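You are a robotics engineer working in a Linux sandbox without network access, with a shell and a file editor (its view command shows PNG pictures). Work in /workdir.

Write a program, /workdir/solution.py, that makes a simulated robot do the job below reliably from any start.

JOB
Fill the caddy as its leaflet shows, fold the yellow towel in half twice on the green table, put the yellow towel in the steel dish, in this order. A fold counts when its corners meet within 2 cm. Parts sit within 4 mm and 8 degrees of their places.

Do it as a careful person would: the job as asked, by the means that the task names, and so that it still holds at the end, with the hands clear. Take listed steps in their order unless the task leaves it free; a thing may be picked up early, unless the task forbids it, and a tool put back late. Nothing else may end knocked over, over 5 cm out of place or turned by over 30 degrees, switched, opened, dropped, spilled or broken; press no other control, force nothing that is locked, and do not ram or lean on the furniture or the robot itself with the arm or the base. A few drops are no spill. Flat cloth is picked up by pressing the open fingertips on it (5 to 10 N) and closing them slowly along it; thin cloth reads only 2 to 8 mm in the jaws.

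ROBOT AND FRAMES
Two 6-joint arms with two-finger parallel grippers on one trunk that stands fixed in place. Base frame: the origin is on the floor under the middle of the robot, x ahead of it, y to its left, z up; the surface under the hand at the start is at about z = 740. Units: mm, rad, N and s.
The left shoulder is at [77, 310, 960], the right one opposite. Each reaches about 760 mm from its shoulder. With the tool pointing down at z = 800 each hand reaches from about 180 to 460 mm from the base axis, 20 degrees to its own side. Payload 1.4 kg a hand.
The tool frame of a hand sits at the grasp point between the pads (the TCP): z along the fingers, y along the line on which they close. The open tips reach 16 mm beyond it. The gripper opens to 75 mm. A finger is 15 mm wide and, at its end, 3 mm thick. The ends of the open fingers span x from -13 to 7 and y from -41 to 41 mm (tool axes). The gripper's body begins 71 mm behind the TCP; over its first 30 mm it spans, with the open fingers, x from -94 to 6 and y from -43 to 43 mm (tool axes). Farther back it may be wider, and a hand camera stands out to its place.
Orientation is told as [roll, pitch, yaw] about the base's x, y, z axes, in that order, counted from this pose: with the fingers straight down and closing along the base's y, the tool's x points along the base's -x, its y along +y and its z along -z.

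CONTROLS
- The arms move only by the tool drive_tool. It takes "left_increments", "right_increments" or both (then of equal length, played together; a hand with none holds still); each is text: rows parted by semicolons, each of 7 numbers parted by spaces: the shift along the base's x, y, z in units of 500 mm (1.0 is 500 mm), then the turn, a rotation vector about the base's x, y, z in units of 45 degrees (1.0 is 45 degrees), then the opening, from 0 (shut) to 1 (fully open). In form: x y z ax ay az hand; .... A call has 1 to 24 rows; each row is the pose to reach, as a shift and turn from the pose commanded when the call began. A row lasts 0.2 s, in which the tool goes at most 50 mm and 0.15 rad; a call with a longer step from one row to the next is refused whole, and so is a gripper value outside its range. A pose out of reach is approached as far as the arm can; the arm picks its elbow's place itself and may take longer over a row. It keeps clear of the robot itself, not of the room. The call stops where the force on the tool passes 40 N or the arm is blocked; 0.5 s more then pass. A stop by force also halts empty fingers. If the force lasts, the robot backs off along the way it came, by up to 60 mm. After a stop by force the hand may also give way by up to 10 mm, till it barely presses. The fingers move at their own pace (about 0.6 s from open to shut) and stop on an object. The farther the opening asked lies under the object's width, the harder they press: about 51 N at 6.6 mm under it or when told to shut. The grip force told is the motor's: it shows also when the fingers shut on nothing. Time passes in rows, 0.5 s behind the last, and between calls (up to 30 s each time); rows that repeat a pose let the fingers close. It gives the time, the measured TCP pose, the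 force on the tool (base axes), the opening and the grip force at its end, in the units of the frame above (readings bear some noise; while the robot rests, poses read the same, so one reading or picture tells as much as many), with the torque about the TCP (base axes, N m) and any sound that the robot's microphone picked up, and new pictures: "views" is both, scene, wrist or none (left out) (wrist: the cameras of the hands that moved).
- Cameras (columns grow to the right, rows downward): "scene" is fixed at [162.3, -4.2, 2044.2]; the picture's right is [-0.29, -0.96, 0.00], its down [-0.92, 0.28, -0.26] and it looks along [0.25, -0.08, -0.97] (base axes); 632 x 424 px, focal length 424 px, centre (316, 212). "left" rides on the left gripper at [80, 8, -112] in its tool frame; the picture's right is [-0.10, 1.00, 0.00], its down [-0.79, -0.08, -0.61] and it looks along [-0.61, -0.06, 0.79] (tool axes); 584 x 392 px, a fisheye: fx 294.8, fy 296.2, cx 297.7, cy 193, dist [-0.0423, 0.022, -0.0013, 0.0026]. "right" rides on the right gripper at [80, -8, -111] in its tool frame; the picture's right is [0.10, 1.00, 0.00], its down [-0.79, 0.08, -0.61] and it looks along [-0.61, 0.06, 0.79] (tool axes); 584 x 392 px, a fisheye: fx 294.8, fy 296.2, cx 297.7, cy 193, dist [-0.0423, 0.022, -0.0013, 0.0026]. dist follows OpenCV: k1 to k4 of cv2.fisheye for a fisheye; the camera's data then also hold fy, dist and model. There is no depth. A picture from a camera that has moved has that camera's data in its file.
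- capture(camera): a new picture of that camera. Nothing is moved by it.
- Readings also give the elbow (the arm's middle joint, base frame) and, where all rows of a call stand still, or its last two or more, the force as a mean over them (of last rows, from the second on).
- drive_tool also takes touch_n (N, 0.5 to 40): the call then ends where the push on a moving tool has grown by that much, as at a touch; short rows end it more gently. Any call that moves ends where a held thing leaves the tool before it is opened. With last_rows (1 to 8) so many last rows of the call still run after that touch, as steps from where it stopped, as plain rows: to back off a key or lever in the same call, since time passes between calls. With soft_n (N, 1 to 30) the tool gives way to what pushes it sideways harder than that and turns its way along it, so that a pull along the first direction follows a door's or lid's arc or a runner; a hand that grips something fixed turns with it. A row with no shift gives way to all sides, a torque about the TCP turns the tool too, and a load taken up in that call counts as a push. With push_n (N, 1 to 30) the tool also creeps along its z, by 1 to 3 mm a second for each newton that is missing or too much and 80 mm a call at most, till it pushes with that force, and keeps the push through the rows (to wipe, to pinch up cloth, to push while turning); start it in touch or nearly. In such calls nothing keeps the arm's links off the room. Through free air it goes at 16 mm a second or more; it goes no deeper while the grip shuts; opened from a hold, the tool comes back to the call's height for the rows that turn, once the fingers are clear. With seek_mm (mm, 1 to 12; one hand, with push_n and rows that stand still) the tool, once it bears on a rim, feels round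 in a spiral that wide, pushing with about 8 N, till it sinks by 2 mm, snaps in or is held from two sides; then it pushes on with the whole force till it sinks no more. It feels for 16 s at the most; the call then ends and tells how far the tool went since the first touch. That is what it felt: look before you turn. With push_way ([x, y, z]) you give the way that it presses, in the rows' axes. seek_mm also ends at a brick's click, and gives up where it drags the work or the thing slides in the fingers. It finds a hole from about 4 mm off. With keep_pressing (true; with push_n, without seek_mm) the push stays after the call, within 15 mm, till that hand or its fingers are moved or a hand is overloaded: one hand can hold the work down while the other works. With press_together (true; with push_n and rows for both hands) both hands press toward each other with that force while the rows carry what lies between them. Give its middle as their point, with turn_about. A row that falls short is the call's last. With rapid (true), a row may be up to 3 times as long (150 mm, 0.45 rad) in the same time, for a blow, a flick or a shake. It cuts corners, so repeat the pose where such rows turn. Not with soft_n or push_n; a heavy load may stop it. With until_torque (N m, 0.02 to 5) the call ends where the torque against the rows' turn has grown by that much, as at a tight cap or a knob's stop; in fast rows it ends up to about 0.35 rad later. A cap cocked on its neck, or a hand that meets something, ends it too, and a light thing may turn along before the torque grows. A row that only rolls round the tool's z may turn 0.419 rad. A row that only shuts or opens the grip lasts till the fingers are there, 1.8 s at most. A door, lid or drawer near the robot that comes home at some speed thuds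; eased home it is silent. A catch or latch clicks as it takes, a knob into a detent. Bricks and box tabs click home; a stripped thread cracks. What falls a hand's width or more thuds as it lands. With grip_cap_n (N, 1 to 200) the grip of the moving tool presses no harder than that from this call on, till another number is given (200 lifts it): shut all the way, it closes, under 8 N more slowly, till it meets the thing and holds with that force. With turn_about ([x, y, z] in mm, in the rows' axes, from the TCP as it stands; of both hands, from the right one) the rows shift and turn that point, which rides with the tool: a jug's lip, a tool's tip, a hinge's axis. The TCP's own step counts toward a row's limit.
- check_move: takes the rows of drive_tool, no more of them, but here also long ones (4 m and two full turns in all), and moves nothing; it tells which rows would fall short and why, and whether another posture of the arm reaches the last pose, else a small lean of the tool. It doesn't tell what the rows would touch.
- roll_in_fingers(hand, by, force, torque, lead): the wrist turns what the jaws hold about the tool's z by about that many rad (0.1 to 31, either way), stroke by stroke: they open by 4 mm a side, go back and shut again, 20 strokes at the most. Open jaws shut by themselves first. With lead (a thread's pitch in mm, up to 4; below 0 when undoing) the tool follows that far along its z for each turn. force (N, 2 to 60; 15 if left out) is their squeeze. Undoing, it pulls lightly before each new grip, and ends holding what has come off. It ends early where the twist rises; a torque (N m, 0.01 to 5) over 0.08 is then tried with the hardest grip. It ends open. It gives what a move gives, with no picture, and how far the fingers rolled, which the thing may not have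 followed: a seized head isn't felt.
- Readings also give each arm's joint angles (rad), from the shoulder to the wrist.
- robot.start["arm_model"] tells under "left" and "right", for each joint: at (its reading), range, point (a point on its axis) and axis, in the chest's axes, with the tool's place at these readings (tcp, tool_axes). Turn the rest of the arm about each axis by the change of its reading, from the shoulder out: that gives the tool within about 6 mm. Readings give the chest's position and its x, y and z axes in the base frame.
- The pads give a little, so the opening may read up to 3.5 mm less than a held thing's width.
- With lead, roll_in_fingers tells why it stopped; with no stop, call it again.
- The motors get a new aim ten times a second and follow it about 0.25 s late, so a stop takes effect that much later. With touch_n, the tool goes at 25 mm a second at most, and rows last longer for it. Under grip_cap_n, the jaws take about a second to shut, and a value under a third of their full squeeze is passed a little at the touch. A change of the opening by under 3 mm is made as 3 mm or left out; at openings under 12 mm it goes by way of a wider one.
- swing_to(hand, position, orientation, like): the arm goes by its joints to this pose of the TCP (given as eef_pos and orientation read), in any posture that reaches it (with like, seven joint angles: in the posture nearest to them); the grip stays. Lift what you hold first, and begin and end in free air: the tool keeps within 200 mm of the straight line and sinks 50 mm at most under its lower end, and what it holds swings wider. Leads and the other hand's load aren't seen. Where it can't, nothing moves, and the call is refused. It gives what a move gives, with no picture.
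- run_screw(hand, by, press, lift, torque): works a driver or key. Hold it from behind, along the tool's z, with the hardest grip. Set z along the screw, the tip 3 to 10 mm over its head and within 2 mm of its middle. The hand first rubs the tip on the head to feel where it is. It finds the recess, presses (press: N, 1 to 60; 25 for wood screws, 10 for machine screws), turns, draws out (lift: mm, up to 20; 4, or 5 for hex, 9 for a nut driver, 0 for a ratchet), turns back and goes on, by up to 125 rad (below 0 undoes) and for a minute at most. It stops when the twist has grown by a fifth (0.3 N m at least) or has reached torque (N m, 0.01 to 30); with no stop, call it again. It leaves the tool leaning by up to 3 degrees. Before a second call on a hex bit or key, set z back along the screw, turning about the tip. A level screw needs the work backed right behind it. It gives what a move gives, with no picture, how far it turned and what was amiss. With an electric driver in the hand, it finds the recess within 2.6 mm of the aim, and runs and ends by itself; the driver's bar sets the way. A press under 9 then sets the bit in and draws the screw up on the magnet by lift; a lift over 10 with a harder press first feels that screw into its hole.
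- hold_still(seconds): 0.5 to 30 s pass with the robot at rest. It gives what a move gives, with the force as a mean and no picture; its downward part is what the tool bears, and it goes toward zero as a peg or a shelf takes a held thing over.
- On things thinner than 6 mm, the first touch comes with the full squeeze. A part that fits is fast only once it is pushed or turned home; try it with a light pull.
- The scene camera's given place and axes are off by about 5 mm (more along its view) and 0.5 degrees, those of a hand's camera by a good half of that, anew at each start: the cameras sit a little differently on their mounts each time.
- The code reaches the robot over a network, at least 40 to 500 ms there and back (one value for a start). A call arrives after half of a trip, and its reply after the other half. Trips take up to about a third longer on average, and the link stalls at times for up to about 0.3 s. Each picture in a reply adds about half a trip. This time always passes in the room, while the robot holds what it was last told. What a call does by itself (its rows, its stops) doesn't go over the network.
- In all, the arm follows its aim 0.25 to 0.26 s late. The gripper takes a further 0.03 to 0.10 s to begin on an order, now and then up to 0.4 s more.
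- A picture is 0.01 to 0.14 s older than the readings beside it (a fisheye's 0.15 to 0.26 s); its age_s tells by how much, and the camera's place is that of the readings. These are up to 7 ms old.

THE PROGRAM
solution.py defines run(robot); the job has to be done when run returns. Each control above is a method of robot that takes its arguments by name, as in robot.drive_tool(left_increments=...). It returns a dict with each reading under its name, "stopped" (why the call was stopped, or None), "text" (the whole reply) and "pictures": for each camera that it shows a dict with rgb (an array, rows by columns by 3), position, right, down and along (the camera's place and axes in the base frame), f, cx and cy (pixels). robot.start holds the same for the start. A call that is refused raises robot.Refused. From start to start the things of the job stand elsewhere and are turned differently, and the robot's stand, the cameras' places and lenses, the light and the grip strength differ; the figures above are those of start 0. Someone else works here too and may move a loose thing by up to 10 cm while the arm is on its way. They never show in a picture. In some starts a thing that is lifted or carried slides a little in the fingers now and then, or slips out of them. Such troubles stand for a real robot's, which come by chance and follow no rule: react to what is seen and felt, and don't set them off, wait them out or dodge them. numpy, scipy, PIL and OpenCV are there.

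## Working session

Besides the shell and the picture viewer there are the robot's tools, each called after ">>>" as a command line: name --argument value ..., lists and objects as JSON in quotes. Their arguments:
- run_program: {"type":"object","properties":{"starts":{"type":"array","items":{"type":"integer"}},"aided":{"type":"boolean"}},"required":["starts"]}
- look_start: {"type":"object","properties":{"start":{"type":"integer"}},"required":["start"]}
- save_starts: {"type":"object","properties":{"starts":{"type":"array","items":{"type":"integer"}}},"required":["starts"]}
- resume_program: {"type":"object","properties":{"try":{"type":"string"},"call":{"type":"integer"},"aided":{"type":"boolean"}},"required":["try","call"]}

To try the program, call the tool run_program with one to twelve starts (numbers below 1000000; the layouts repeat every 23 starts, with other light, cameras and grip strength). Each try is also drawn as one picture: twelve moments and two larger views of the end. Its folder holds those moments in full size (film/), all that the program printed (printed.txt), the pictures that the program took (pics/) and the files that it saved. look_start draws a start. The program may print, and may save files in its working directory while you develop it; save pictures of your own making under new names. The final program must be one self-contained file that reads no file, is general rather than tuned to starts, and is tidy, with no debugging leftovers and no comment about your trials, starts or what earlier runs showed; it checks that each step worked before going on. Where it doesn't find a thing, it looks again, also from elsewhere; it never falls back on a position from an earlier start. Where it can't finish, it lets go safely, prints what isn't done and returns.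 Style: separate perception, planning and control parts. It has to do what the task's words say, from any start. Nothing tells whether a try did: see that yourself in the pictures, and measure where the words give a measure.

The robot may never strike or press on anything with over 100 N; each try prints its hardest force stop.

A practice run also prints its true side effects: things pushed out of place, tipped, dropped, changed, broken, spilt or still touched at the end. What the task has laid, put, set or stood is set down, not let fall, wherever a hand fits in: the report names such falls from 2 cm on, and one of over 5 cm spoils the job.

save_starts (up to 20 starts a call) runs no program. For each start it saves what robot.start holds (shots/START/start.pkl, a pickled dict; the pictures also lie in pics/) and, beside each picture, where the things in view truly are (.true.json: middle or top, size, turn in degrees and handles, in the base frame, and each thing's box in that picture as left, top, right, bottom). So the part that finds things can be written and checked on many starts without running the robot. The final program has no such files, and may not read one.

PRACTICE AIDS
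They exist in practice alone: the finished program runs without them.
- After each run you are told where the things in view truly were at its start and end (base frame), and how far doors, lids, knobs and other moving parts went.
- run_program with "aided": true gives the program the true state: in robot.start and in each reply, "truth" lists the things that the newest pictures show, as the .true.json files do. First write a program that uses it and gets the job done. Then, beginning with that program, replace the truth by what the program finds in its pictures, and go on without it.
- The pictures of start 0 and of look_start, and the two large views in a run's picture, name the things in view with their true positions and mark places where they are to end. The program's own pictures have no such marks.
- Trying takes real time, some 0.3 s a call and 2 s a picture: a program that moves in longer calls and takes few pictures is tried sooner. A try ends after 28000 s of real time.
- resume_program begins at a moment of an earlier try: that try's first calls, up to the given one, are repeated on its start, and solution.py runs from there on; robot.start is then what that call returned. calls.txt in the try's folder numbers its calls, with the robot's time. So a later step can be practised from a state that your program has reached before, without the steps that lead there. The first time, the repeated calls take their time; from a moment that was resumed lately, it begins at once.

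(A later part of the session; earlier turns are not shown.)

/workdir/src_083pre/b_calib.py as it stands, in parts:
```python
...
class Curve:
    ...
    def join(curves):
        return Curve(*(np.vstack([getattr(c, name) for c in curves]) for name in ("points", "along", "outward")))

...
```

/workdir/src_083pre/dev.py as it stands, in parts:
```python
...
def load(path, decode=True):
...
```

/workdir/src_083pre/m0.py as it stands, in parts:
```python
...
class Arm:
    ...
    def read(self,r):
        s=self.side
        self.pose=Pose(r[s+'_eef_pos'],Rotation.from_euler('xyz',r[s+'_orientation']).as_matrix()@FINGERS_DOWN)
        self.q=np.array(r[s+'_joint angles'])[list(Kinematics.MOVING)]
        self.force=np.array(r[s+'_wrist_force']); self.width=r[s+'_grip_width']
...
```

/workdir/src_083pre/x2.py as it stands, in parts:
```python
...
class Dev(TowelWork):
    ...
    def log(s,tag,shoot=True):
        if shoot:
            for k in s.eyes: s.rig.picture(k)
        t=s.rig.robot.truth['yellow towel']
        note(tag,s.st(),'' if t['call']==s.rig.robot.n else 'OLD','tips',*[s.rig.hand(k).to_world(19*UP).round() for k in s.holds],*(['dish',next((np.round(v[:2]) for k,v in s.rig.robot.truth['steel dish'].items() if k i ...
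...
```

```bash
cd /workdir; cat > w/t37.py <<'E'
import glob,re,numpy as np
for d in sorted(glob.glob('/workdir/runs/076_*')+glob.glob('/workdir/runs/082_*')):
    L=open(d+'/dbg.txt').read().split('\n')
    for i,l in enumerate(L):
        if ' before pairs' in l:
            o=[d[-7:],l.split()[0]]
            for x in (l,next((x for x in L[i:] if ' left pairs' in x or ' left four' in x),''),next((x for x in L[i:] if ' rect ' in x),'')):
                if 'pairs' not in x: continue
                v=[np.array(g.split(','),float) for g in re.findall(r'\[(-?\d+,-?\d+,-?\d+)\]',x)[:4]]
                lo=np.linalg.norm((v[0]-v[2])[:2]); o.append('| L%s R%s'%(v[1].astype(int).tolist(),v[3].astype(int).tolist()))
                if x is l:
                    t=[np.array(g.replace('.',' ').split(),float) for g in re.findall(r'\[([-\d. ]+)\]',x.split('tips')[1])]; o.append('lo %.0f tips %.0f'%(lo,np.linalg.norm(t[0]-t[1])))
            f=next((x for x in L[i:] if '== four' in x or ' before pairs' in x and x is not l),'')
            if '== four' in f: o.append('||'+re.sub(r'four \d+\[[^\]]*\]','',f.split('==')[1]))
            print(' '.join(o).replace(', ',','))
E
python w/t37.py
```

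```text
start70 477 | L[39,-16,37] R[40,-3,50] lo 273 tips 229 | L[-2,-9,13] R[5,-6,12] | L[-2,-9,13] R[5,-6,12] ||  [4,-6,7] [-6,-3,10] [-7,12,19] max 21
start70 714 | L[38,-15,45] R[31,6,48] lo 276 tips 231 | L[-1,-8,12] R[-4,0,7]
start71 307 | L[35,-20,32] R[40,1,43] lo 276 tips 231 | L[-9,-14,3] R[2,-3,7] | L[-8,-15,3] R[2,-3,7] ||  [2,-3,5] [3,-4,17] [8,15,28] max 20
start71 555 | L[37,-12,38] R[37,4,39] lo 279 tips 232 | L[-1,-8,7] R[4,-4,4] | L[-1,-8,7] R[4,-4,4] ||  [1,-4,5] [-2,-12,13] [-4,0,21] max 12
start72 669 | L[42,-8,50] R[39,6,69] lo 277 tips 236 | L[0,-16,10] R[-20,2,3] | L[-2,-16,10] R[-20,5,3] ||  [-19,1,1] [-5,3,12] [-9,14,13] max 19
start73 306 | L[37,-21,37] R[36,-3,41] lo 274 tips 228 | L[-8,-12,3] R[1,-3,10] | L[-8,-12,3] R[1,-3,10] ||  [0,-4,8] [-2,-2,16] [0,13,27] max 17
start73 551 | L[39,-22,35] R[37,-10,44] lo 274 tips 229 | L[-12,-15,6] R[0,-4,6] | L[-11,-15,6] R[0,-4,6] ||  [0,-5,5] [-11,6,17] [1,15,21] max 20
start74 376 | L[42,-9,49] R[36,2,46] lo 275 tips 231 | L[8,-8,18] R[3,4,10] | L[7,-9,18] R[3,4,10]
start74 572 | L[34,-16,27] R[32,0,44] lo 276 tips 232 | L[6,-12,4] R[-2,1,6] | L[7,-12,4] R[-2,1,6]
start74 681 | L[36,-12,45] R[38,-2,48] lo 274 tips 233 | L[-1,-6,13] R[-2,1,6] | L[-2,-6,13] R[-2,1,6]
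start75 266 | L[46,-20,39] R[42,11,39] lo 277 tips 231 | L[1,-12,6] R[1,1,6] | L[0,-12,6] R[1,1,6]
start75 447 | L[41,-21,34] R[38,-5,50] lo 275 tips 230 | L[-8,-13,8] R[-1,-5,13] | L[-8,-13,8] R[-1,-5,13] ||  [-2,-5,13] [10,-3,21] [8,29,43] max 35
start76 268 | L[39,-19,35] R[40,0,48] lo 274 tips 226 | L[-5,-16,7] R[2,3,12] | L[-5,-16,7] R[2,3,12] ||  [1,2,7] [-11,11,16] [-9,23,19] max 25
start76 481 | L[40,-19,36] R[40,1,49] lo 279 tips 232 | L[-2,-10,7] R[1,-3,10] | L[-2,-10,7] R[1,-3,10] ||  [1,-2,6] [-7,-2,12] [2,9,23] max 14
start77 278 | L[41,-20,60] R[39,-4,39] lo 273 tips 229 | L[0,-10,18] R[8,0,6] | L[0,-10,18] R[8,0,6]
start77 493 | L[4,-21,42] R[1,-8,48] lo 268 tips 228 | L[-31,-15,18] R[-33,-7,19] | L[-31,-15,18] R[-33,-6,19]
start77 720 | L[35,-16,26] R[37,8,48] lo 271 tips 227 | L[-7,-11,2] R[-8,7,12]
start79 263 | L[43,-17,36] R[43,12,38] lo 276 tips 233 | L[-6,-14,1] R[-2,5,12] | L[-7,-13,1] R[-1,5,12] ||  [-3,3,5] [-7,5,20] [3,16,21] max 16
start79 458 | L[41,-16,34] R[36,-1,47] lo 276 tips 233 | L[9,-25,5] R[0,-2,11] | L[7,-26,5] R[0,-2,11] ||  [1,-4,5] [-7,-4,19] [1,3,24] max 11
start79 710 | L[35,-17,35] R[39,-4,43] lo 276 tips 230 | L[-10,-15,1] R[-3,2,10]
start80 486 | L[3,-12,51] R[2,-8,45] lo 271 tips 234 | L[-36,-11,22] R[-21,-4,24] | L[-35,-13,22] R[-21,-5,24]
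start80 590 | L[38,-14,44] R[40,3,44] lo 277 tips 235 | L[-4,-11,10] R[4,-1,8] | L[-5,-11,10] R[4,-1,8] ||  [5,-4,5] [0,3,13] [9,14,20] max 19
start81 320 | L[39,-20,40] R[39,0,49] lo 276 tips 228 | L[-2,-10,9] R[-1,-3,10] | L[-2,-10,9] R[-1,-3,10] ||  [-2,-3,6] [-1,-11,11] [-3,0,21] max 11
start81 727 | L[38,-12,38] R[38,3,47] lo 278 tips 229 | L[1,-10,11] R[0,1,13]
start82 358 | L[39,-14,50] R[39,10,50] lo 278 tips 232 | L[-6,-10,12] R[1,4,12] | L[-7,-9,12] R[2,4,12] ||  [8,-23,5] [1,3,6] [11,-11,19] max 27
start83 560 | L[36,-14,47] R[41,1,50] lo 272 tips 233 | L[-3,-18,13] R[4,-8,12] | L[-2,-18,13] R[4,-8,12]
start83 654 | L[36,-19,31] R[41,1,47] lo 277 tips 231 | L[-5,-12,5] R[-1,-1,7] | L[-5,-12,5] R[-1,-1,7] ||  [-1,-3,6] [1,-9,15] [-2,2,24] max 11
start85 389 | L[36,-15,35] R[41,-1,48] lo 275 tips 231 | L[-13,-11,2] R[2,-1,14] | L[-13,-11,2] R[2,-1,14] ||  [0,-2,5] [-3,-12,12] [14,5,21] max 24
start86 438 | L[38,-17,48] R[32,-1,46] lo 277 tips 233 | L[-2,-13,12] R[0,-3,9] | L[-3,-13,12] R[0,-3,9] ||  [0,-2,5] [4,-9,8] [2,5,18] max 14
start87 735 | L[33,-14,30] R[29,0,48] lo 270 tips 224 | L[-7,-8,1] R[-6,1,5]
start88 389 | L[41,-15,50] R[38,-5,42] lo 277 tips 233 | L[-1,-13,12] R[1,-2,8] | L[-2,-13,12] R[1,-2,8] ||  [1,-3,5] [6,-7,9] [2,8,19] max 16
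start89 286 | L[42,-22,58] R[39,1,52] lo 277 tips 227 | L[-2,-12,17] R[1,1,15] | L[-2,-12,17] R[1,1,15] ||  [0,-1,6] [0,-14,9] [2,0,27] max 14
start90 320 | L[40,-12,57] R[39,4,45] lo 277 tips 230 | L[-9,-10,15] R[0,-6,5] | L[-9,-10,15] R[0,-6,5] ||  [10,-27,1] [0,-4,5] [14,-8,30] max 28
start91 280 | L[40,-9,48] R[41,-2,48] lo 277 tips 235 | L[-3,-7,11] R[3,2,13] | L[-3,-7,11] R[3,2,13] ||  [2,1,6] [1,-6,11] [7,9,20] max 16
start91 627 | L[39,-19,48] R[35,-5,45] lo 275 tips 231 | L[-5,-13,12] R[3,-5,10] | L[-5,-13,12] R[3,-5,10] ||  [2,-6,5] [0,-9,10] [1,6,23] max 15
start92 359 | L[37,-19,36] R[37,-6,46] lo 278 tips 237 | L[-12,-15,4] R[1,-1,8] | L[-12,-15,4] R[1,-1,8] ||  [0,-3,5] [-1,-18,15] [6,-3,29] max 18
start92 720 | L[39,-8,41] R[39,13,37] lo 278 tips 231 | L[6,-14,11] R[10,-2,10]
```

```bash
cd /workdir; cat src/dev.py; cat w/replay.py; ls runs/082_start89 | head -30; sed -n '/^.*286 before/,+3p' runs/082_start89/dbg.txt | cut -c1-250; sed -n '284,294p' runs/082_start89/calls.txt | cut -c1-200
```

```text
"""Development-only helpers (recording)."""
import pickle, cv2, numpy as np, time
class Recorder:
    def __init__(self, robot):
        self._r = robot; self.Refused = robot.Refused; self.start = robot.start; self.n = 0
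        self.f = open('log.pkl', 'wb'); self._save('start', {}, robot.start); self.last = robot.start; self.truth = {}
        self._truth(robot.start); REC[0] = self
    def _truth(self, r):
        t = r.get('truth')
        if t:
            for th in (t['things'] if isinstance(t, dict) else t):
                self.truth[th['name']] = dict(th, call=self.n)
    def _save(self, name, kw, r):
        r = dict(r); r['pictures'] = {c: dict(p, rgb=cv2.imencode('.png', p['rgb'])[1]) for c, p in r.get('pictures', {}).items()}
        pickle.dump((self.n, name, kw, r), self.f); self.f.flush()
    def __getattr__(self, name):
        fn = getattr(self._r, name)
        def call(**kw):
            self.n += 1
            r = fn(**kw); self._save(name, kw, r); self._truth(r); self.last = r
            return r
        return call
def load(path, decode=True):
    out = []
    with open(path, 'rb') as f:
        while True:
            try: n, name, kw, r = pickle.load(f)
            except (EOFError, pickle.UnpicklingError): break
            if decode:
                for p in r['pictures'].values(): p['rgb'] = cv2.imdecode(p['rgb'], 1)
            out.append((n, name, kw, r))
    return out
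REC=[None]
def note(*a):
    np.set_printoptions(precision=1,suppress=True,linewidth=170)
    with open('dbg.txt','a') as f: print(REC[0].n if REC[0] else '',*[round(float(x),2) if isinstance(x,(float,np.floating)) else x for x in a],file=f)
"""replay a logged run offline with the current code; stops where the call names differ"""
import sys,os,pickle; sys.path.insert(0,'/workdir/src'); sys.path.insert(0,'/workdir/w')
import dev,numpy as np
class End(Exception): pass
class Replay:
    class Refused(Exception): pass
    def __init__(s,run,n=0,last=10**9):
        s.L={l[0]:l for l in dev.load(f'/workdir/runs/{run}/log.pkl')}; s.n=n; s.start=s.L[min(s.L)][3]; s.truth={}; s.last_=last
        for k in sorted(s.L):
            if k<=n: s._t(s.L[k][3])
        dev.REC[0]=s
    def _t(s,r):
        for th in r.get('truth') or []: s.truth[th['name']]=dict(th,call=s.n)
    def __getattr__(s,name):
        if name.startswith('_'): raise AttributeError(name)
        def call(**kw):
            s.n+=1
            if s.n not in s.L or s.n>s.last_: raise End(s.n)
            l=s.L[s.n]
            if l[1]!=name: raise End(f'{s.n}: {name} vs logged {l[1]}')
            s._t(l[3]); return l[3]
        return call
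calls.txt
dbg.txt
film
film.png
log.pkl
map_174.pkl
map_199.pkl
map_221.pkl
map_233.pkl
map_247.pkl
map_262.pkl
map_304.pkl
map_350.pkl
map_364.pkl
map_379.pkl
map_411.pkl
map_426.pkl
map_440.pkl
map_453.pkl
map_467.pkl
map_477.pkl
map_492.pkl
pics
printed.txt
solution.py
state_caddy.pkl
state_r167.pkl
state_r190.pkl
state_r215.pkl
state_r238.pkl
286 before pairs [344,72,743][42,-22,58] [353,-205,743][39,1,52]  tips [375.  51. 779.] [ 389. -176.  782.]
294 left pairs [336,73,743][-2,-12,17] [346,-204,743][1,1,15]  tips
294 saved r294
304 rect pairs [336,73,743][-2,-12,17] [346,-204,743][1,1,15] 1 (array([428.5, -57.7, 743. ]), 0.04, array([202.1, 278.5]), 5)
284 492.7 s hold_still
285 492.8 s capture
286 493.2 s capture
287 494.7 s drive_tool
288 495.8 s drive_tool
289 496.8 s drive_tool
290 498.3 s drive_tool
291 500.6 s drive_tool
292 502.4 s drive_tool
293 503.6 s hold_still
294 503.7 s capture
```

```bash
cd /workdir; cat > w/t38.py <<'E'
import sys,re,pickle; sys.path.insert(0,'/workdir/src')
import dev,numpy as np
from x2 import *
np.set_printoptions(precision=1,suppress=True,linewidth=200)
for run,n in (('082_start89',286),('082_start88',389),('082_start91',280)):
    L={l[0]:l for l in dev.load(f'runs/{run}/log.pkl',False)}
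    print(run)
    for k in range(n-14,n+8):
        _,name,kw,r=L[k]
        if name!='drive_tool': continue
        t={}
        for s in SIDES:
            R=Rotation.from_euler('xyz',r[s+'_orientation']).as_matrix()@FINGERS_DOWN
            t[s]=np.array(r[s+'_eef_pos'])+R[:,2]*16
        last=lambda s:np.array(kw.get(s+'_increments','0 0 0').split(';')[-1].split(),float)[:3]*500
        print(k,'span %.1f z %.0f %.0f'%(np.linalg.norm(t['left']-t['right']),t['left'][2],t['right'][2]),'dy',last('left')[1].round(1),last('right')[1].round(1),'F',np.array(r['left_wrist_force']),np.array(r['right_wrist_force']),r['left_grip_width'],r['right_grip_width'])
E
python w/t38.py; python w/pics.py 082_start89 285 304 3 0.8 left,right >/dev/null 2>&1; ls runs/082_start89/pics | grep -E "^(28|29|30)" | head -30
```

```text
082_start89
272 span 216.8 z 884 881 dy 17.5 10.6 F [-1.3  0.1 -1.4] [ 3.4  0.4 -0.6] 2.5 2.6
273 span 218.9 z 977 972 dy 21.0 16.7 F [-1.5  1.2 -2.6] [-0.8 -0.2 -2.9] 2.3 2.6
274 span 223.6 z 1155 1142 dy 7.4 -2.9 F [-0.3  0.5 -2.3] [-0.2 -0.8 -1.4] 2.3 2.6
277 span 219.8 z 888 882 dy -6.0 2.1 F [-3.   0.3  0. ] [-3.3  0.3 -0.2] 2.3 2.6
278 span 216.7 z 836 836 dy -7.1 -3.8 F [ 3.8 -3.  -0.3] [ 4.8  1.5 -0.2] 2.3 2.6
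279 span 215.1 z 802 799 dy -1.5 -0.7 F [ 1.2 -1.1 -0.1] [ 2.3  0.4 -0.3] 2.3 2.6
283 span 211.9 z 782 782 dy 7.8 13.6 F [ 1.  -0.9 -0.3] [ 1.4 -0.1 -0.5] 2.3 2.6
287 span 210.6 z 762 761 dy -3.4 -0.6 F [ 2.7 -3.  -0.8] [ 1.6 -0.4 -0.6] 2.3 2.6
288 span 213.4 z 764 762 dy 1.7 -1.0 F [-2.3  2.   0.3] [ 0.7  0.8 -0.7] 2.3 2.6
289 span 212.5 z 764 762 dy 0.2 0.0 F [ 1.4 -1.7 -0.8] [ 1.5 -0.2 -0.6] 2.3 2.6
290 span 214.5 z 756 754 dy 2.1 -1.8 F [-1.2  0.9  1.9] [0.3 0.4 0.7] 2.3 2.6
291 span 212.0 z 752 750 dy -1.6 5.8 F [ 2.  -0.9  0.7] [ 1.1  0.  -0.1] 51.7 52.0
292 span 209.0 z 798 795 dy -3.8 2.8 F [ 1.1 -1.4 -1.5] [-0.1 -0.6 -1.8] 51.7 52.0
082_start88
375 span 241.5 z 881 884 dy 14.5 9.5 F [ 3.7 -3.3 -0.3] [ 3.   1.  -0.2] 2.6 2.6
376 span 243.9 z 973 976 dy 17.4 14.2 F [-0.6  0.1 -1.3] [ 2.3 -0.3 -0.3] 2.4 2.6
377 span 246.6 z 1137 1144 dy 5.1 -4.5 F [-0.3 -0.1 -0.8] [-0.9  0.2 -1.3] 2.4 2.6
380 span 240.1 z 879 883 dy -4.3 7.4 F [-1.8  2.2 -0.9] [-3.5  0.  -0.1] 2.4 2.6
381 span 239.5 z 836 838 dy -6.6 -5.5 F [ 5.3 -3.8  0. ] [4.2 1.  0.1] 2.4 2.6
382 span 238.7 z 799 800 dy -1.1 -1.1 F [ 1.5 -1.6  0.6] [ 2.1  0.  -0.7] 2.4 2.6
386 span 238.4 z 780 782 dy -3.0 1.4 F [ 2.3 -1.3 -0.6] [ 1.6  0.3 -0.3] 2.4 2.6
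390 span 236.2 z 762 762 dy -2.7 -2.7 F [ 0.9 -1.3  0.3] [ 1.1  0.  -0.2] 2.4 2.6
391 span 239.5 z 761 762 dy 2.0 -0.5 F [-1.   1.6 -0.4] [ 1.7  0.  -0.6] 2.4 2.6
392 span 238.7 z 761 762 dy -0.7 0.0 F [ 2.9 -1.7 -1.7] [ 0.6  0.4 -0.8] 2.4 2.6
393 span 240.1 z 754 754 dy 2.8 -1.7 F [0.8 0.2 0.7] [-0.3  0.   1. ] 2.4 2.6
394 span 237.2 z 751 752 dy -2.2 5.3 F [-1.8  2.5 -0.1] [ 0.5  0.1 -0.3] 51.7 52.4
395 span 235.0 z 796 797 dy -3.6 1.9 F [ 1.9 -2.1 -1.2] [ 0.2  0.5 -1.4] 51.7 52.4
082_start91
266 span 232.3 z 885 882 dy 34.1 30.1 F [-2.5  2.  -0.3] [-2.7 -1.1 -0.7] 2.6 3.2
267 span 235.5 z 976 974 dy 44.2 40.8 F [-1.5  0.4 -2.8] [3.3 0.1 1.5] 2.6 3.2
268 span 234.1 z 1147 1146 dy 7.8 -4.1 F [ 0.8 -0.9 -0.6] [-0.2 -0.5 -0.8] 2.6 2.9
271 span 232.2 z 885 884 dy -7.4 5.0 F [ 2.7 -1.2  0.6] [5.  0.7 0.8] 2.6 3.2
272 span 232.3 z 838 837 dy -7.3 -4.4 F [ 4.1 -2.8 -0.8] [ 5.   1.3 -0.5] 2.6 3.2
273 span 230.7 z 801 800 dy -1.7 -0.7 F [ 1.3 -1.3  0.1] [1.6 0.6 0. ] 2.6 3.2
277 span 230.1 z 784 782 dy 4.8 8.2 F [ 0.4 -1.1  0.1] [ 1.5  0.4 -0.3] 2.6 3.2
281 span 227.5 z 763 763 dy -1.1 0.9 F [ 2.2  0.  -0.5] [ 2.3  1.  -0.6] 2.6 3.2
282 span 228.5 z 765 762 dy 0.7 -0.1 F [ 0.1 -0.6 -0.8] [ 1.3  0.3 -0.3] 2.6 3.2
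283 span 229.6 z 765 762 dy 0.0 -0.3 F [ 0.8 -0.9  0.1] [-0.2  0.   0.9] 2.6 3.2
284 span 230.1 z 757 755 dy 2.2 -1.9 F [-0.1  1.6  0.2] [-0.2 -0.8  0.6] 2.6 3.2
285 span 227.1 z 755 752 dy 0.1 7.3 F [ 3.  -3.1 -1.9] [ 1.3  0.1 -0.1] 52.5 52.2
286 span 224.2 z 799 798 dy -2.2 2.2 F [ 0.3  0.1 -0.7] [ 0.   0.5 -1.2] 52.5 51.8
283_right.json
283_right.png
286_right.json
286_right.png
292_left.json
292_left.png
302_right.json
302_right.png
306_right.json
306_right.png
```

```bash
cd /workdir; cat > w/t39.py <<'E'
import glob,re,numpy as np
for d in sorted(glob.glob('/workdir/runs/076_*')+glob.glob('/workdir/runs/082_*')):
    L=open(d+'/dbg.txt').read().split('\n')
    def four(x):
        m=re.search(r'four (\d+)\[[^\]]*\] (.*?max \d+)',x); return m and m.group(1)+' '+m.group(2)
    for i,l in enumerate(L):
        if re.match(r'\d+ stow ',l):
            pre=next((x for x in L[i::-1] if 'rect four' in x),''); post=next((x for x in L[i:] if 'rect four' in x),''); w=next((x for x in L[i:] if 'pinch right' in x),'')
            sl=next((x for x in L[i:] if 'slid four' in x),'')
            print(d[-2:],l[:28],w.split()[-1:],'|',four(pre),'|',four(sl),'|',four(post))
E
python w/t39.py; sed -n '/def stow/,/def find_towel/p;/def take_spine/,/def stow/p' src_083pre/i_towel.py; sed -n '/^def layer_ends/,$p' src/d_towel.py
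```

```text
70 552 stow 1.0 True [0.35, 0.1 ['8.4'] | 0123 [4,-6,7] [-6,-3,10] [-7,12,19] max 21 | None | 0213 [-16,0,5] [2,0,6] [-15,23,16] max 29
71 626 stow 1.0 True [0.35, 0.1 ['8.4'] | 2301 [1,-4,5] [-2,-12,13] [-4,0,21] max 12 | None | 2301 [-1,2,5] [-9,-5,12] [-7,-1,21] max 11
72 736 stow 1.0 True [0.44, 0.1 ['7.5'] | 3210 [-19,1,1] [-5,3,12] [-9,14,13] max 19 | None | 3210 [-19,1,4] [-3,0,12] [-21,27,17] max 34
73 375 stow 1.0 True [0.35, 0.1 ['8.1'] | 2301 [0,-4,8] [-2,-2,16] [0,13,27] max 17 | None | 2301 [-1,-2,8] [-1,-5,15] [9,11,26] max 18
73 693 stow 1.0 True [0.53, 0.1 ['8.6'] | 3210 [0,-5,5] [4,-4,15] [6,13,19] max 19 | None | 3210 [-3,1,5] [-11,6,14] [-2,17,17] max 17
76 548 stow 1.0 True [0.4, 0.19 ['8.4'] | 2301 [1,-2,6] [-7,-2,12] [2,9,23] max 14 | None | 2301 [1,-1,6] [-9,-1,13] [1,9,22] max 14
79 328 stow 1.0 True [0.53, 0.1 ['7.4'] | 3210 [-3,3,5] [-7,5,20] [3,16,21] max 16 | None | 3210 [-6,4,4] [-14,7,18] [7,30,20] max 31
79 524 stow 1.0 True [0.35, 0.1 ['7.8'] | 3210 [1,-4,5] [-7,-4,19] [1,3,24] max 11 | None | 3210 [-3,-1,5] [-14,-7,16] [-6,19,19] max 28
81 388 stow 1.0 True [0.53, 0.1 ['8.4'] | 2301 [-2,-3,6] [-1,-11,11] [-3,0,21] max 11 | None | 2301 [-2,1,6] [-4,-5,12] [1,8,21] max 14
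82 439 stow -1.0 False [0.19, 0 ['8.7'] | 1320 [-6,19,0] [-5,20,6] [6,8,23] max 21 | None | 1320 [1,23,0] [3,22,6] [7,9,24] max 23
82 462 stow 1.0 True [0.19, 0.1 ['10.2'] | 1320 [1,23,0] [3,22,6] [7,9,24] max 23 | None | 3120 [-1,-1,5] [1,20,6] [4,18,19] max 21
83 740 stow 1.0 True [0.31, 0.1 ['8.5'] | 0123 [0,-4,6] [-3,-11,10] [-5,-3,21] max 11 | None | 0123 [2,-3,5] [-7,-15,8] [-12,-3,19] max 17
85 507 stow 1.0 True [0.4, 0.19 ['7.8'] | 3210 [2,-3,5] [-16,-12,8] [-6,3,24] max 20 | None | 3210 [3,1,5] [-18,0,8] [-15,25,21] max 31
86 537 stow 1.0 True [0.44, 0.1 ['8.8'] | 3210 [2,-3,5] [-1,-13,7] [-6,0,18] max 14 | None | 3210 [-2,2,5] [-6,-10,8] [-14,21,16] max 31
88 487 stow 1.0 True [0.35, 0.1 ['7.7'] | 3210 [4,-7,3] [-3,-9,8] [-11,6,20] max 19 | None | 3210 [0,3,6] [-12,10,9] [-19,37,20] max 41
89 388 stow 1.0 True [0.35, 0.1 ['8.5'] | 3210 [0,2,5] [-3,-12,7] [-2,0,23] max 14 | None | 3210 [-3,4,4] [-14,-7,5] [-14,10,20] max 17
90 432 stow 1.0 True [0.35, 0.1 ['8.3'] | 1320 [-7,23,0] [-8,17,5] [-2,15,25] max 24 | None | 3120 [-15,-12,1] [-6,3,5] [-8,1,24] max 19
91 366 stow 1.0 True [0.35, 0.1 ['8.0'] | 3210 [2,1,6] [-1,-6,11] [4,3,22] max 10 | None | 3210 [0,2,6] [-12,1,10] [2,18,21] max 21
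91 724 stow 1.0 True [0.35, 0.1 ['8.0'] | 3210 [6,-10,2] [-3,-15,7] [-6,1,23] max 16 | None | 3210 [0,-3,5] [-12,-5,9] [-3,25,24] max 32
92 455 stow 1.0 True [0.49, 0.1 ['8.4'] | 3210 [1,-1,5] [-2,-16,12] [3,-3,22] max 16 | None | 3210 [-2,1,5] [-14,-10,12] [0,6,22] max 22
    def take_spine(self, pinch):
        """Pinch all layers of the twice folded towel by the middle of its spine."""
        for grasp in pinch.grasps:
            pinch = pinch.anew(pinch.corner, [grasp])
            pose, middle = self.planner.pinch_hand(pinch), pinch.corner.point + pinch.inset * pinch.corner.ahead
            if pose is None:
                break
            self.hover("right", pose, grasp.opening)
            pose = pose.shifted(self.sight_edge("right", Pose(middle, rot_z(bearing(pinch.corner.behind)))).p - middle)
            if self.gather("right", pose, Hold(grasp.opening, -np.sign(pose.R[:, 1] @ pinch.across)), grasp.force, 5.5):
                return
        raise Trouble("the right hand does not get hold of all the layers")

    def stow(self, folded):
    def stow(self, folded):
        """Slide the twice folded towel over the rim into the dish, or as far toward it as one hold allows."""
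        if not self.slides:
            self.find_dish()
        slide, rig = self.planner.stowing(folded) or self.planner.stowing(folded, 3), self.rig
        if slide is None:
            raise Trouble("the right hand cannot bring the towel to the dish")
        note('stow', slide.pinch.sense, slide.complete, [round(tilt_of(pose), 2) for pose in slide.way[::3]])
        self.take_spine(slide.pinch)
        self.log('pinched')
        last = slide.way[-1]
        self.yaw, self.scene.things["towel"].middle = bearing(slide.result.frame.R[:, 0]), slide.result.frame.p
        rig.move("right", *slide.way, step=15.0)
        self.slides, self.stowed, self.gaps, self.shifts = self.slides + 1, slide.complete, [], 0
        self.holds["right"].edge = 0.0
        self.leave({"right": last.shifted((-4.0 if slide.complete else 6.0 - SLIDE_HEIGHT) * UP)})

    def find_towel(self):
def layer_ends(view, corner, z, uppermost, near=15.0, start=65.0):
    """Where the uppermost layer, or else the cloth as a whole, ends at this corner frame; None if that is not seen.

    Lines are followed outward from within the cloth: a layer's edge shows as a sudden fall in brightness.
    """
    run, depths = np.arange(start, -30.0, -0.5), np.array([near, near, 0.0])
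    for axis, spread in ((0, 30.0), (1, 30.0), (0, 14.0), (1, 14.0)):
        lines = depths[1 - axis] + np.linspace(4.0, 4.0 + spread, 12)
        rgb = view.colours(at_height(corner.p, z) + lines[:, None, None] * corner.R[:, 1 - axis]
                           + run[:, None] * corner.R[:, axis])
        shade = ndimage.gaussian_filter(np.log(rgb[..., 0] + rgb[..., 1] + 10.0), 0.7)
        ends = (rgb[..., 0] < 1.35 * rgb[..., 2])[:, 3:-2] | uppermost & (shade[:, :-5] - shade[:, 5:] > 0.13)
        if ends.any(axis=1).mean() < 0.7:
            return None
        depths[axis] = np.median(run[ends.argmax(axis=1)][ends.any(axis=1)]) - (2.0 if uppermost else 1.0)
    return depths


def shortfall(view, corner, layers):
    """How far the uppermost of so many layers falls short of the others along this corner frame's axes; or None."""
    upper = layer_ends(view, corner, corner.p[2] + LAYER * layers, True, start=55.0)
    outer = layer_ends(view, corner, corner.p[2] + LAYER * (layers - 1) / 2, False, 4.0, 55.0)
    return None if upper is None or outer is None else np.maximum(upper - outer, 0.0)[:2]


class Heap(Thing):
    """The towel as something to keep clear of: a mound over its outline."""

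    def __init__(self, towel):
        self.grid, self.middle = towel.grid, towel.middle
        self.gaps = towel.grid.cell * (ndimage.distance_transform_edt(~towel.mask)
                                       - ndimage.distance_transform_edt(towel.mask))

    def distance(self, points):
        gaps, heights = self.grid.lookup(self.gaps, points, 200.0), np.asarray(points)[..., 2] - TABLE_Z
        return np.maximum(np.maximum(gaps + 8.0, heights - 55.0), 0.7 * (gaps + heights))

    def hides(self, eye, points):
        rays = line_of_sight(eye, points)[0]
        return np.any([self.distance(points - back * rays) < -3.0 for back in (10.0, 25.0, 40.0)], axis=0)
```

```bash
cd /workdir; for r in runs/07[7-9]_* runs/08[01]_* runs/08[3-6]_*; do echo $r; grep -E "four|pinch right|scoop right|stow " $r/dbg.txt | sed -E 's/ dish .*//; s/\(array.*//' | cut -c1-150 | head -9; done
```

```text
runs/077_start67
338 rect four 3210[296,-189,744] [6,-4,3] [2,-4,9] [8,10,24] max 15 [ 384.9 -122.2  743. ] [200.3 148.7] 2.94
346 pressed four 3210[296,-189,743] [6,-4,4] [2,-5,11] [8,10,25] max 16  tips
349 moved four 3210[297,-186,743] [5,-4,4] [2,-6,10] [9,4,27] max 12  tips
352 tucked d 12.0 F 4.0 four 3210[297,-191,744] [5,-5,3] [0,-4,8] [7,6,23] max 12  tips
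361 pressed four 3210[297,-192,743] [5,-5,3] [1,-5,10] [8,6,26] max 13  tips
364 moved four 3210[297,-188,742] [4,-4,2] [1,-4,8] [8,3,36] max 10  tips
367 tucked d 16.0 F 7.0 four 3210[298,-197,743] [5,-7,4] [-1,-5,9] [4,2,23] max 9  tips
370 rect four 3210[298,-197,743] [5,-7,4] [-1,-5,9] [4,2,23] max 9 [ 383.1 -127.5  743. ] [201.2 145.8] 2.22
376 stow 1.0 True [0.35, 0.19, 0.19, 0.2, 0.19, 0.19, 0.19, 0.19, 0.19, 0.19]
runs/078_start79
319 rect four 3210[336,-200,743] [-3,3,5] [-7,5,20] [3,16,21] max 16 [ 422.2 -115.5  743. ] [200.9 150.4] 3.79
335 pinch right 52.0 10.0 tilt 17.88 width 7.8
337 pinched four 3210[334,-190,743] [-3,4,5] [-8,7,19] [3,16,19] max 16  tips [399. -84. 762.]
341 stop -12/24 four 3210[490,-71,743] [-4,-2,4] [-10,-7,18] [-19,9,18] max 21  tips [ 548. -194.  763.]
345 stop 1/24 four 3210[519,-292,743] [-1,6,4] [-4,13,18] [14,15,19] max 21  tips [ 387. -329.  785.]
348 stop 2/24 four 3210[499,-308,743] [-3,5,4] [-10,9,18] [6,15,19] max 16  tips [ 388. -375.  802.]
351 stop 4/24 four 2310[513,-391,766] [6,-7,4] [-9,12,8] [5,15,9] max 24  tips [ 390. -442.  777.]
354 stop 6/24 four 3210[504,-423,747] [-6,9,4] [-14,16,18] [2,23,20] max 23  tips [ 390. -503.  762.]
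357 stop 7/24 four 3210[505,-446,747] [-6,8,4] [-13,16,18] [5,23,20] max 23  tips [ 390. -532.  762.]
runs/079_start79
319 rect four 3210[336,-200,743] [-3,3,5] [-7,5,20] [3,16,21] max 16 [ 422.1 -115.4  743. ] [201.  150.7] 3.68
338 pinch right 52.0 10.0 tilt 17.88 width 7.4
340 pinched four 3210[334,-191,743] [-3,3,5] [-9,5,19] [3,16,19] max 16  tips [398. -84. 762.]
346 in four 3210[503,-450,747] [-7,9,4] [-13,15,18] [0,21,20] max 21  tips [ 387. -523.  761.]
354 left four 3210[514,-424,747] [-7,10,4] [-14,14,18] [-2,23,20] max 23  tips
357 rect four 3210[514,-424,747] [-7,10,4] [-14,14,18] [-2,23,20] max 23 [ 421.1 -466.9  750. ] [215.2 143.1] 16.54
371 tucked four 3210[516,-409,747] [-7,6,3] [-14,11,18] [-6,23,20] max 24  tips
380 rect four 3210[516,-409,747] [-7,6,3] [-14,11,18] [-6,23,20] max 24 [ 416.4 -458.1  750. ] [202.1 140.1] 9.92
394 tucked four 3210[515,-396,747] [-7,5,4] [-14,9,18] [-7,21,21] max 22  tips
runs/080_start1
runs/081_start2
runs/083_start79
runs/084_start79
319 rect four 3210[336,-200,743] [-3,3,5] [-7,5,20] [3,16,21] max 16 2 
328 stow -1.0 False [0.19, 0.19, 0.19, 0.19, 0.19, 0.19, 0.19, 0.19, 0.19]
336 pinch right 52.0 10.0 tilt 10.92 width 7.8
338 pinched four 3210[336,-200,743] [-2,3,5] [-8,5,19] [3,16,20] max 16  tips [415. -83. 761.]
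343 slid four 3210[426,-85,743] [-4,2,5] [-9,3,18] [-6,28,22] max 28  tips [ 480. -215.  767.]
356 rect four 3210[424,-84,743] [-4,2,5] [-10,4,18] [-11,30,20] max 32 2 
356 stow 1.0 True [0.19, 0.19, 0.19, 0.19, 0.26, 0.61, 0.19]
365 pinch right 52.0 10.0 tilt 11.28 width 8.7
367 pinched four 3210[426,-85,743] [-4,2,5] [-10,4,18] [-8,29,19] max 30  tips [ 492. -200.  768.]
runs/085_start79
runs/086_start79
316 stow Scoop 0.1 False [0.05, 0.05, 0.05, 0.05, 0.05, 0.05, 0.05, 0.05, 0.05, 0.19]
323 scoop right 8.4
325 pinched four 3210[337,-201,743] [-2,3,5] [-7,5,19] [3,16,20] max 16  tips [421. -87. 757.]
330 slid four 3210[413,-67,743] [-3,3,5] [-5,5,19] [2,19,20] max 19  tips [ 489. -194.  766.]
343 mid four 3210[401,-61,743] [-3,3,5] [-5,7,20] [1,24,20] max 24  tips
343 stow Pinch 1.3 True [0.46, 0.46, 0.46, 0.46, 0.71, 0.71, 0.19]
352 pinch right 52.0 10.0 tilt 10.92 width 9.3
354 pinched four 3210[400,-61,743] [-3,3,5] [-4,7,19] [4,24,19] max 25  tips [ 473. -177.  767.]
359 slid four 3210[489,-425,747] [-1,1,5] [0,4,19] [-1,30,21] max 30  tips [ 398. -542.  761.]grep: runs/080_start1/dbg.txt: No such file or directory
grep: runs/081_start2/dbg.txt: No such file or directory
grep: runs/083_start79/dbg.txt: No such file or directory
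grep: runs/085_start79/dbg.txt: No such file or directory
```

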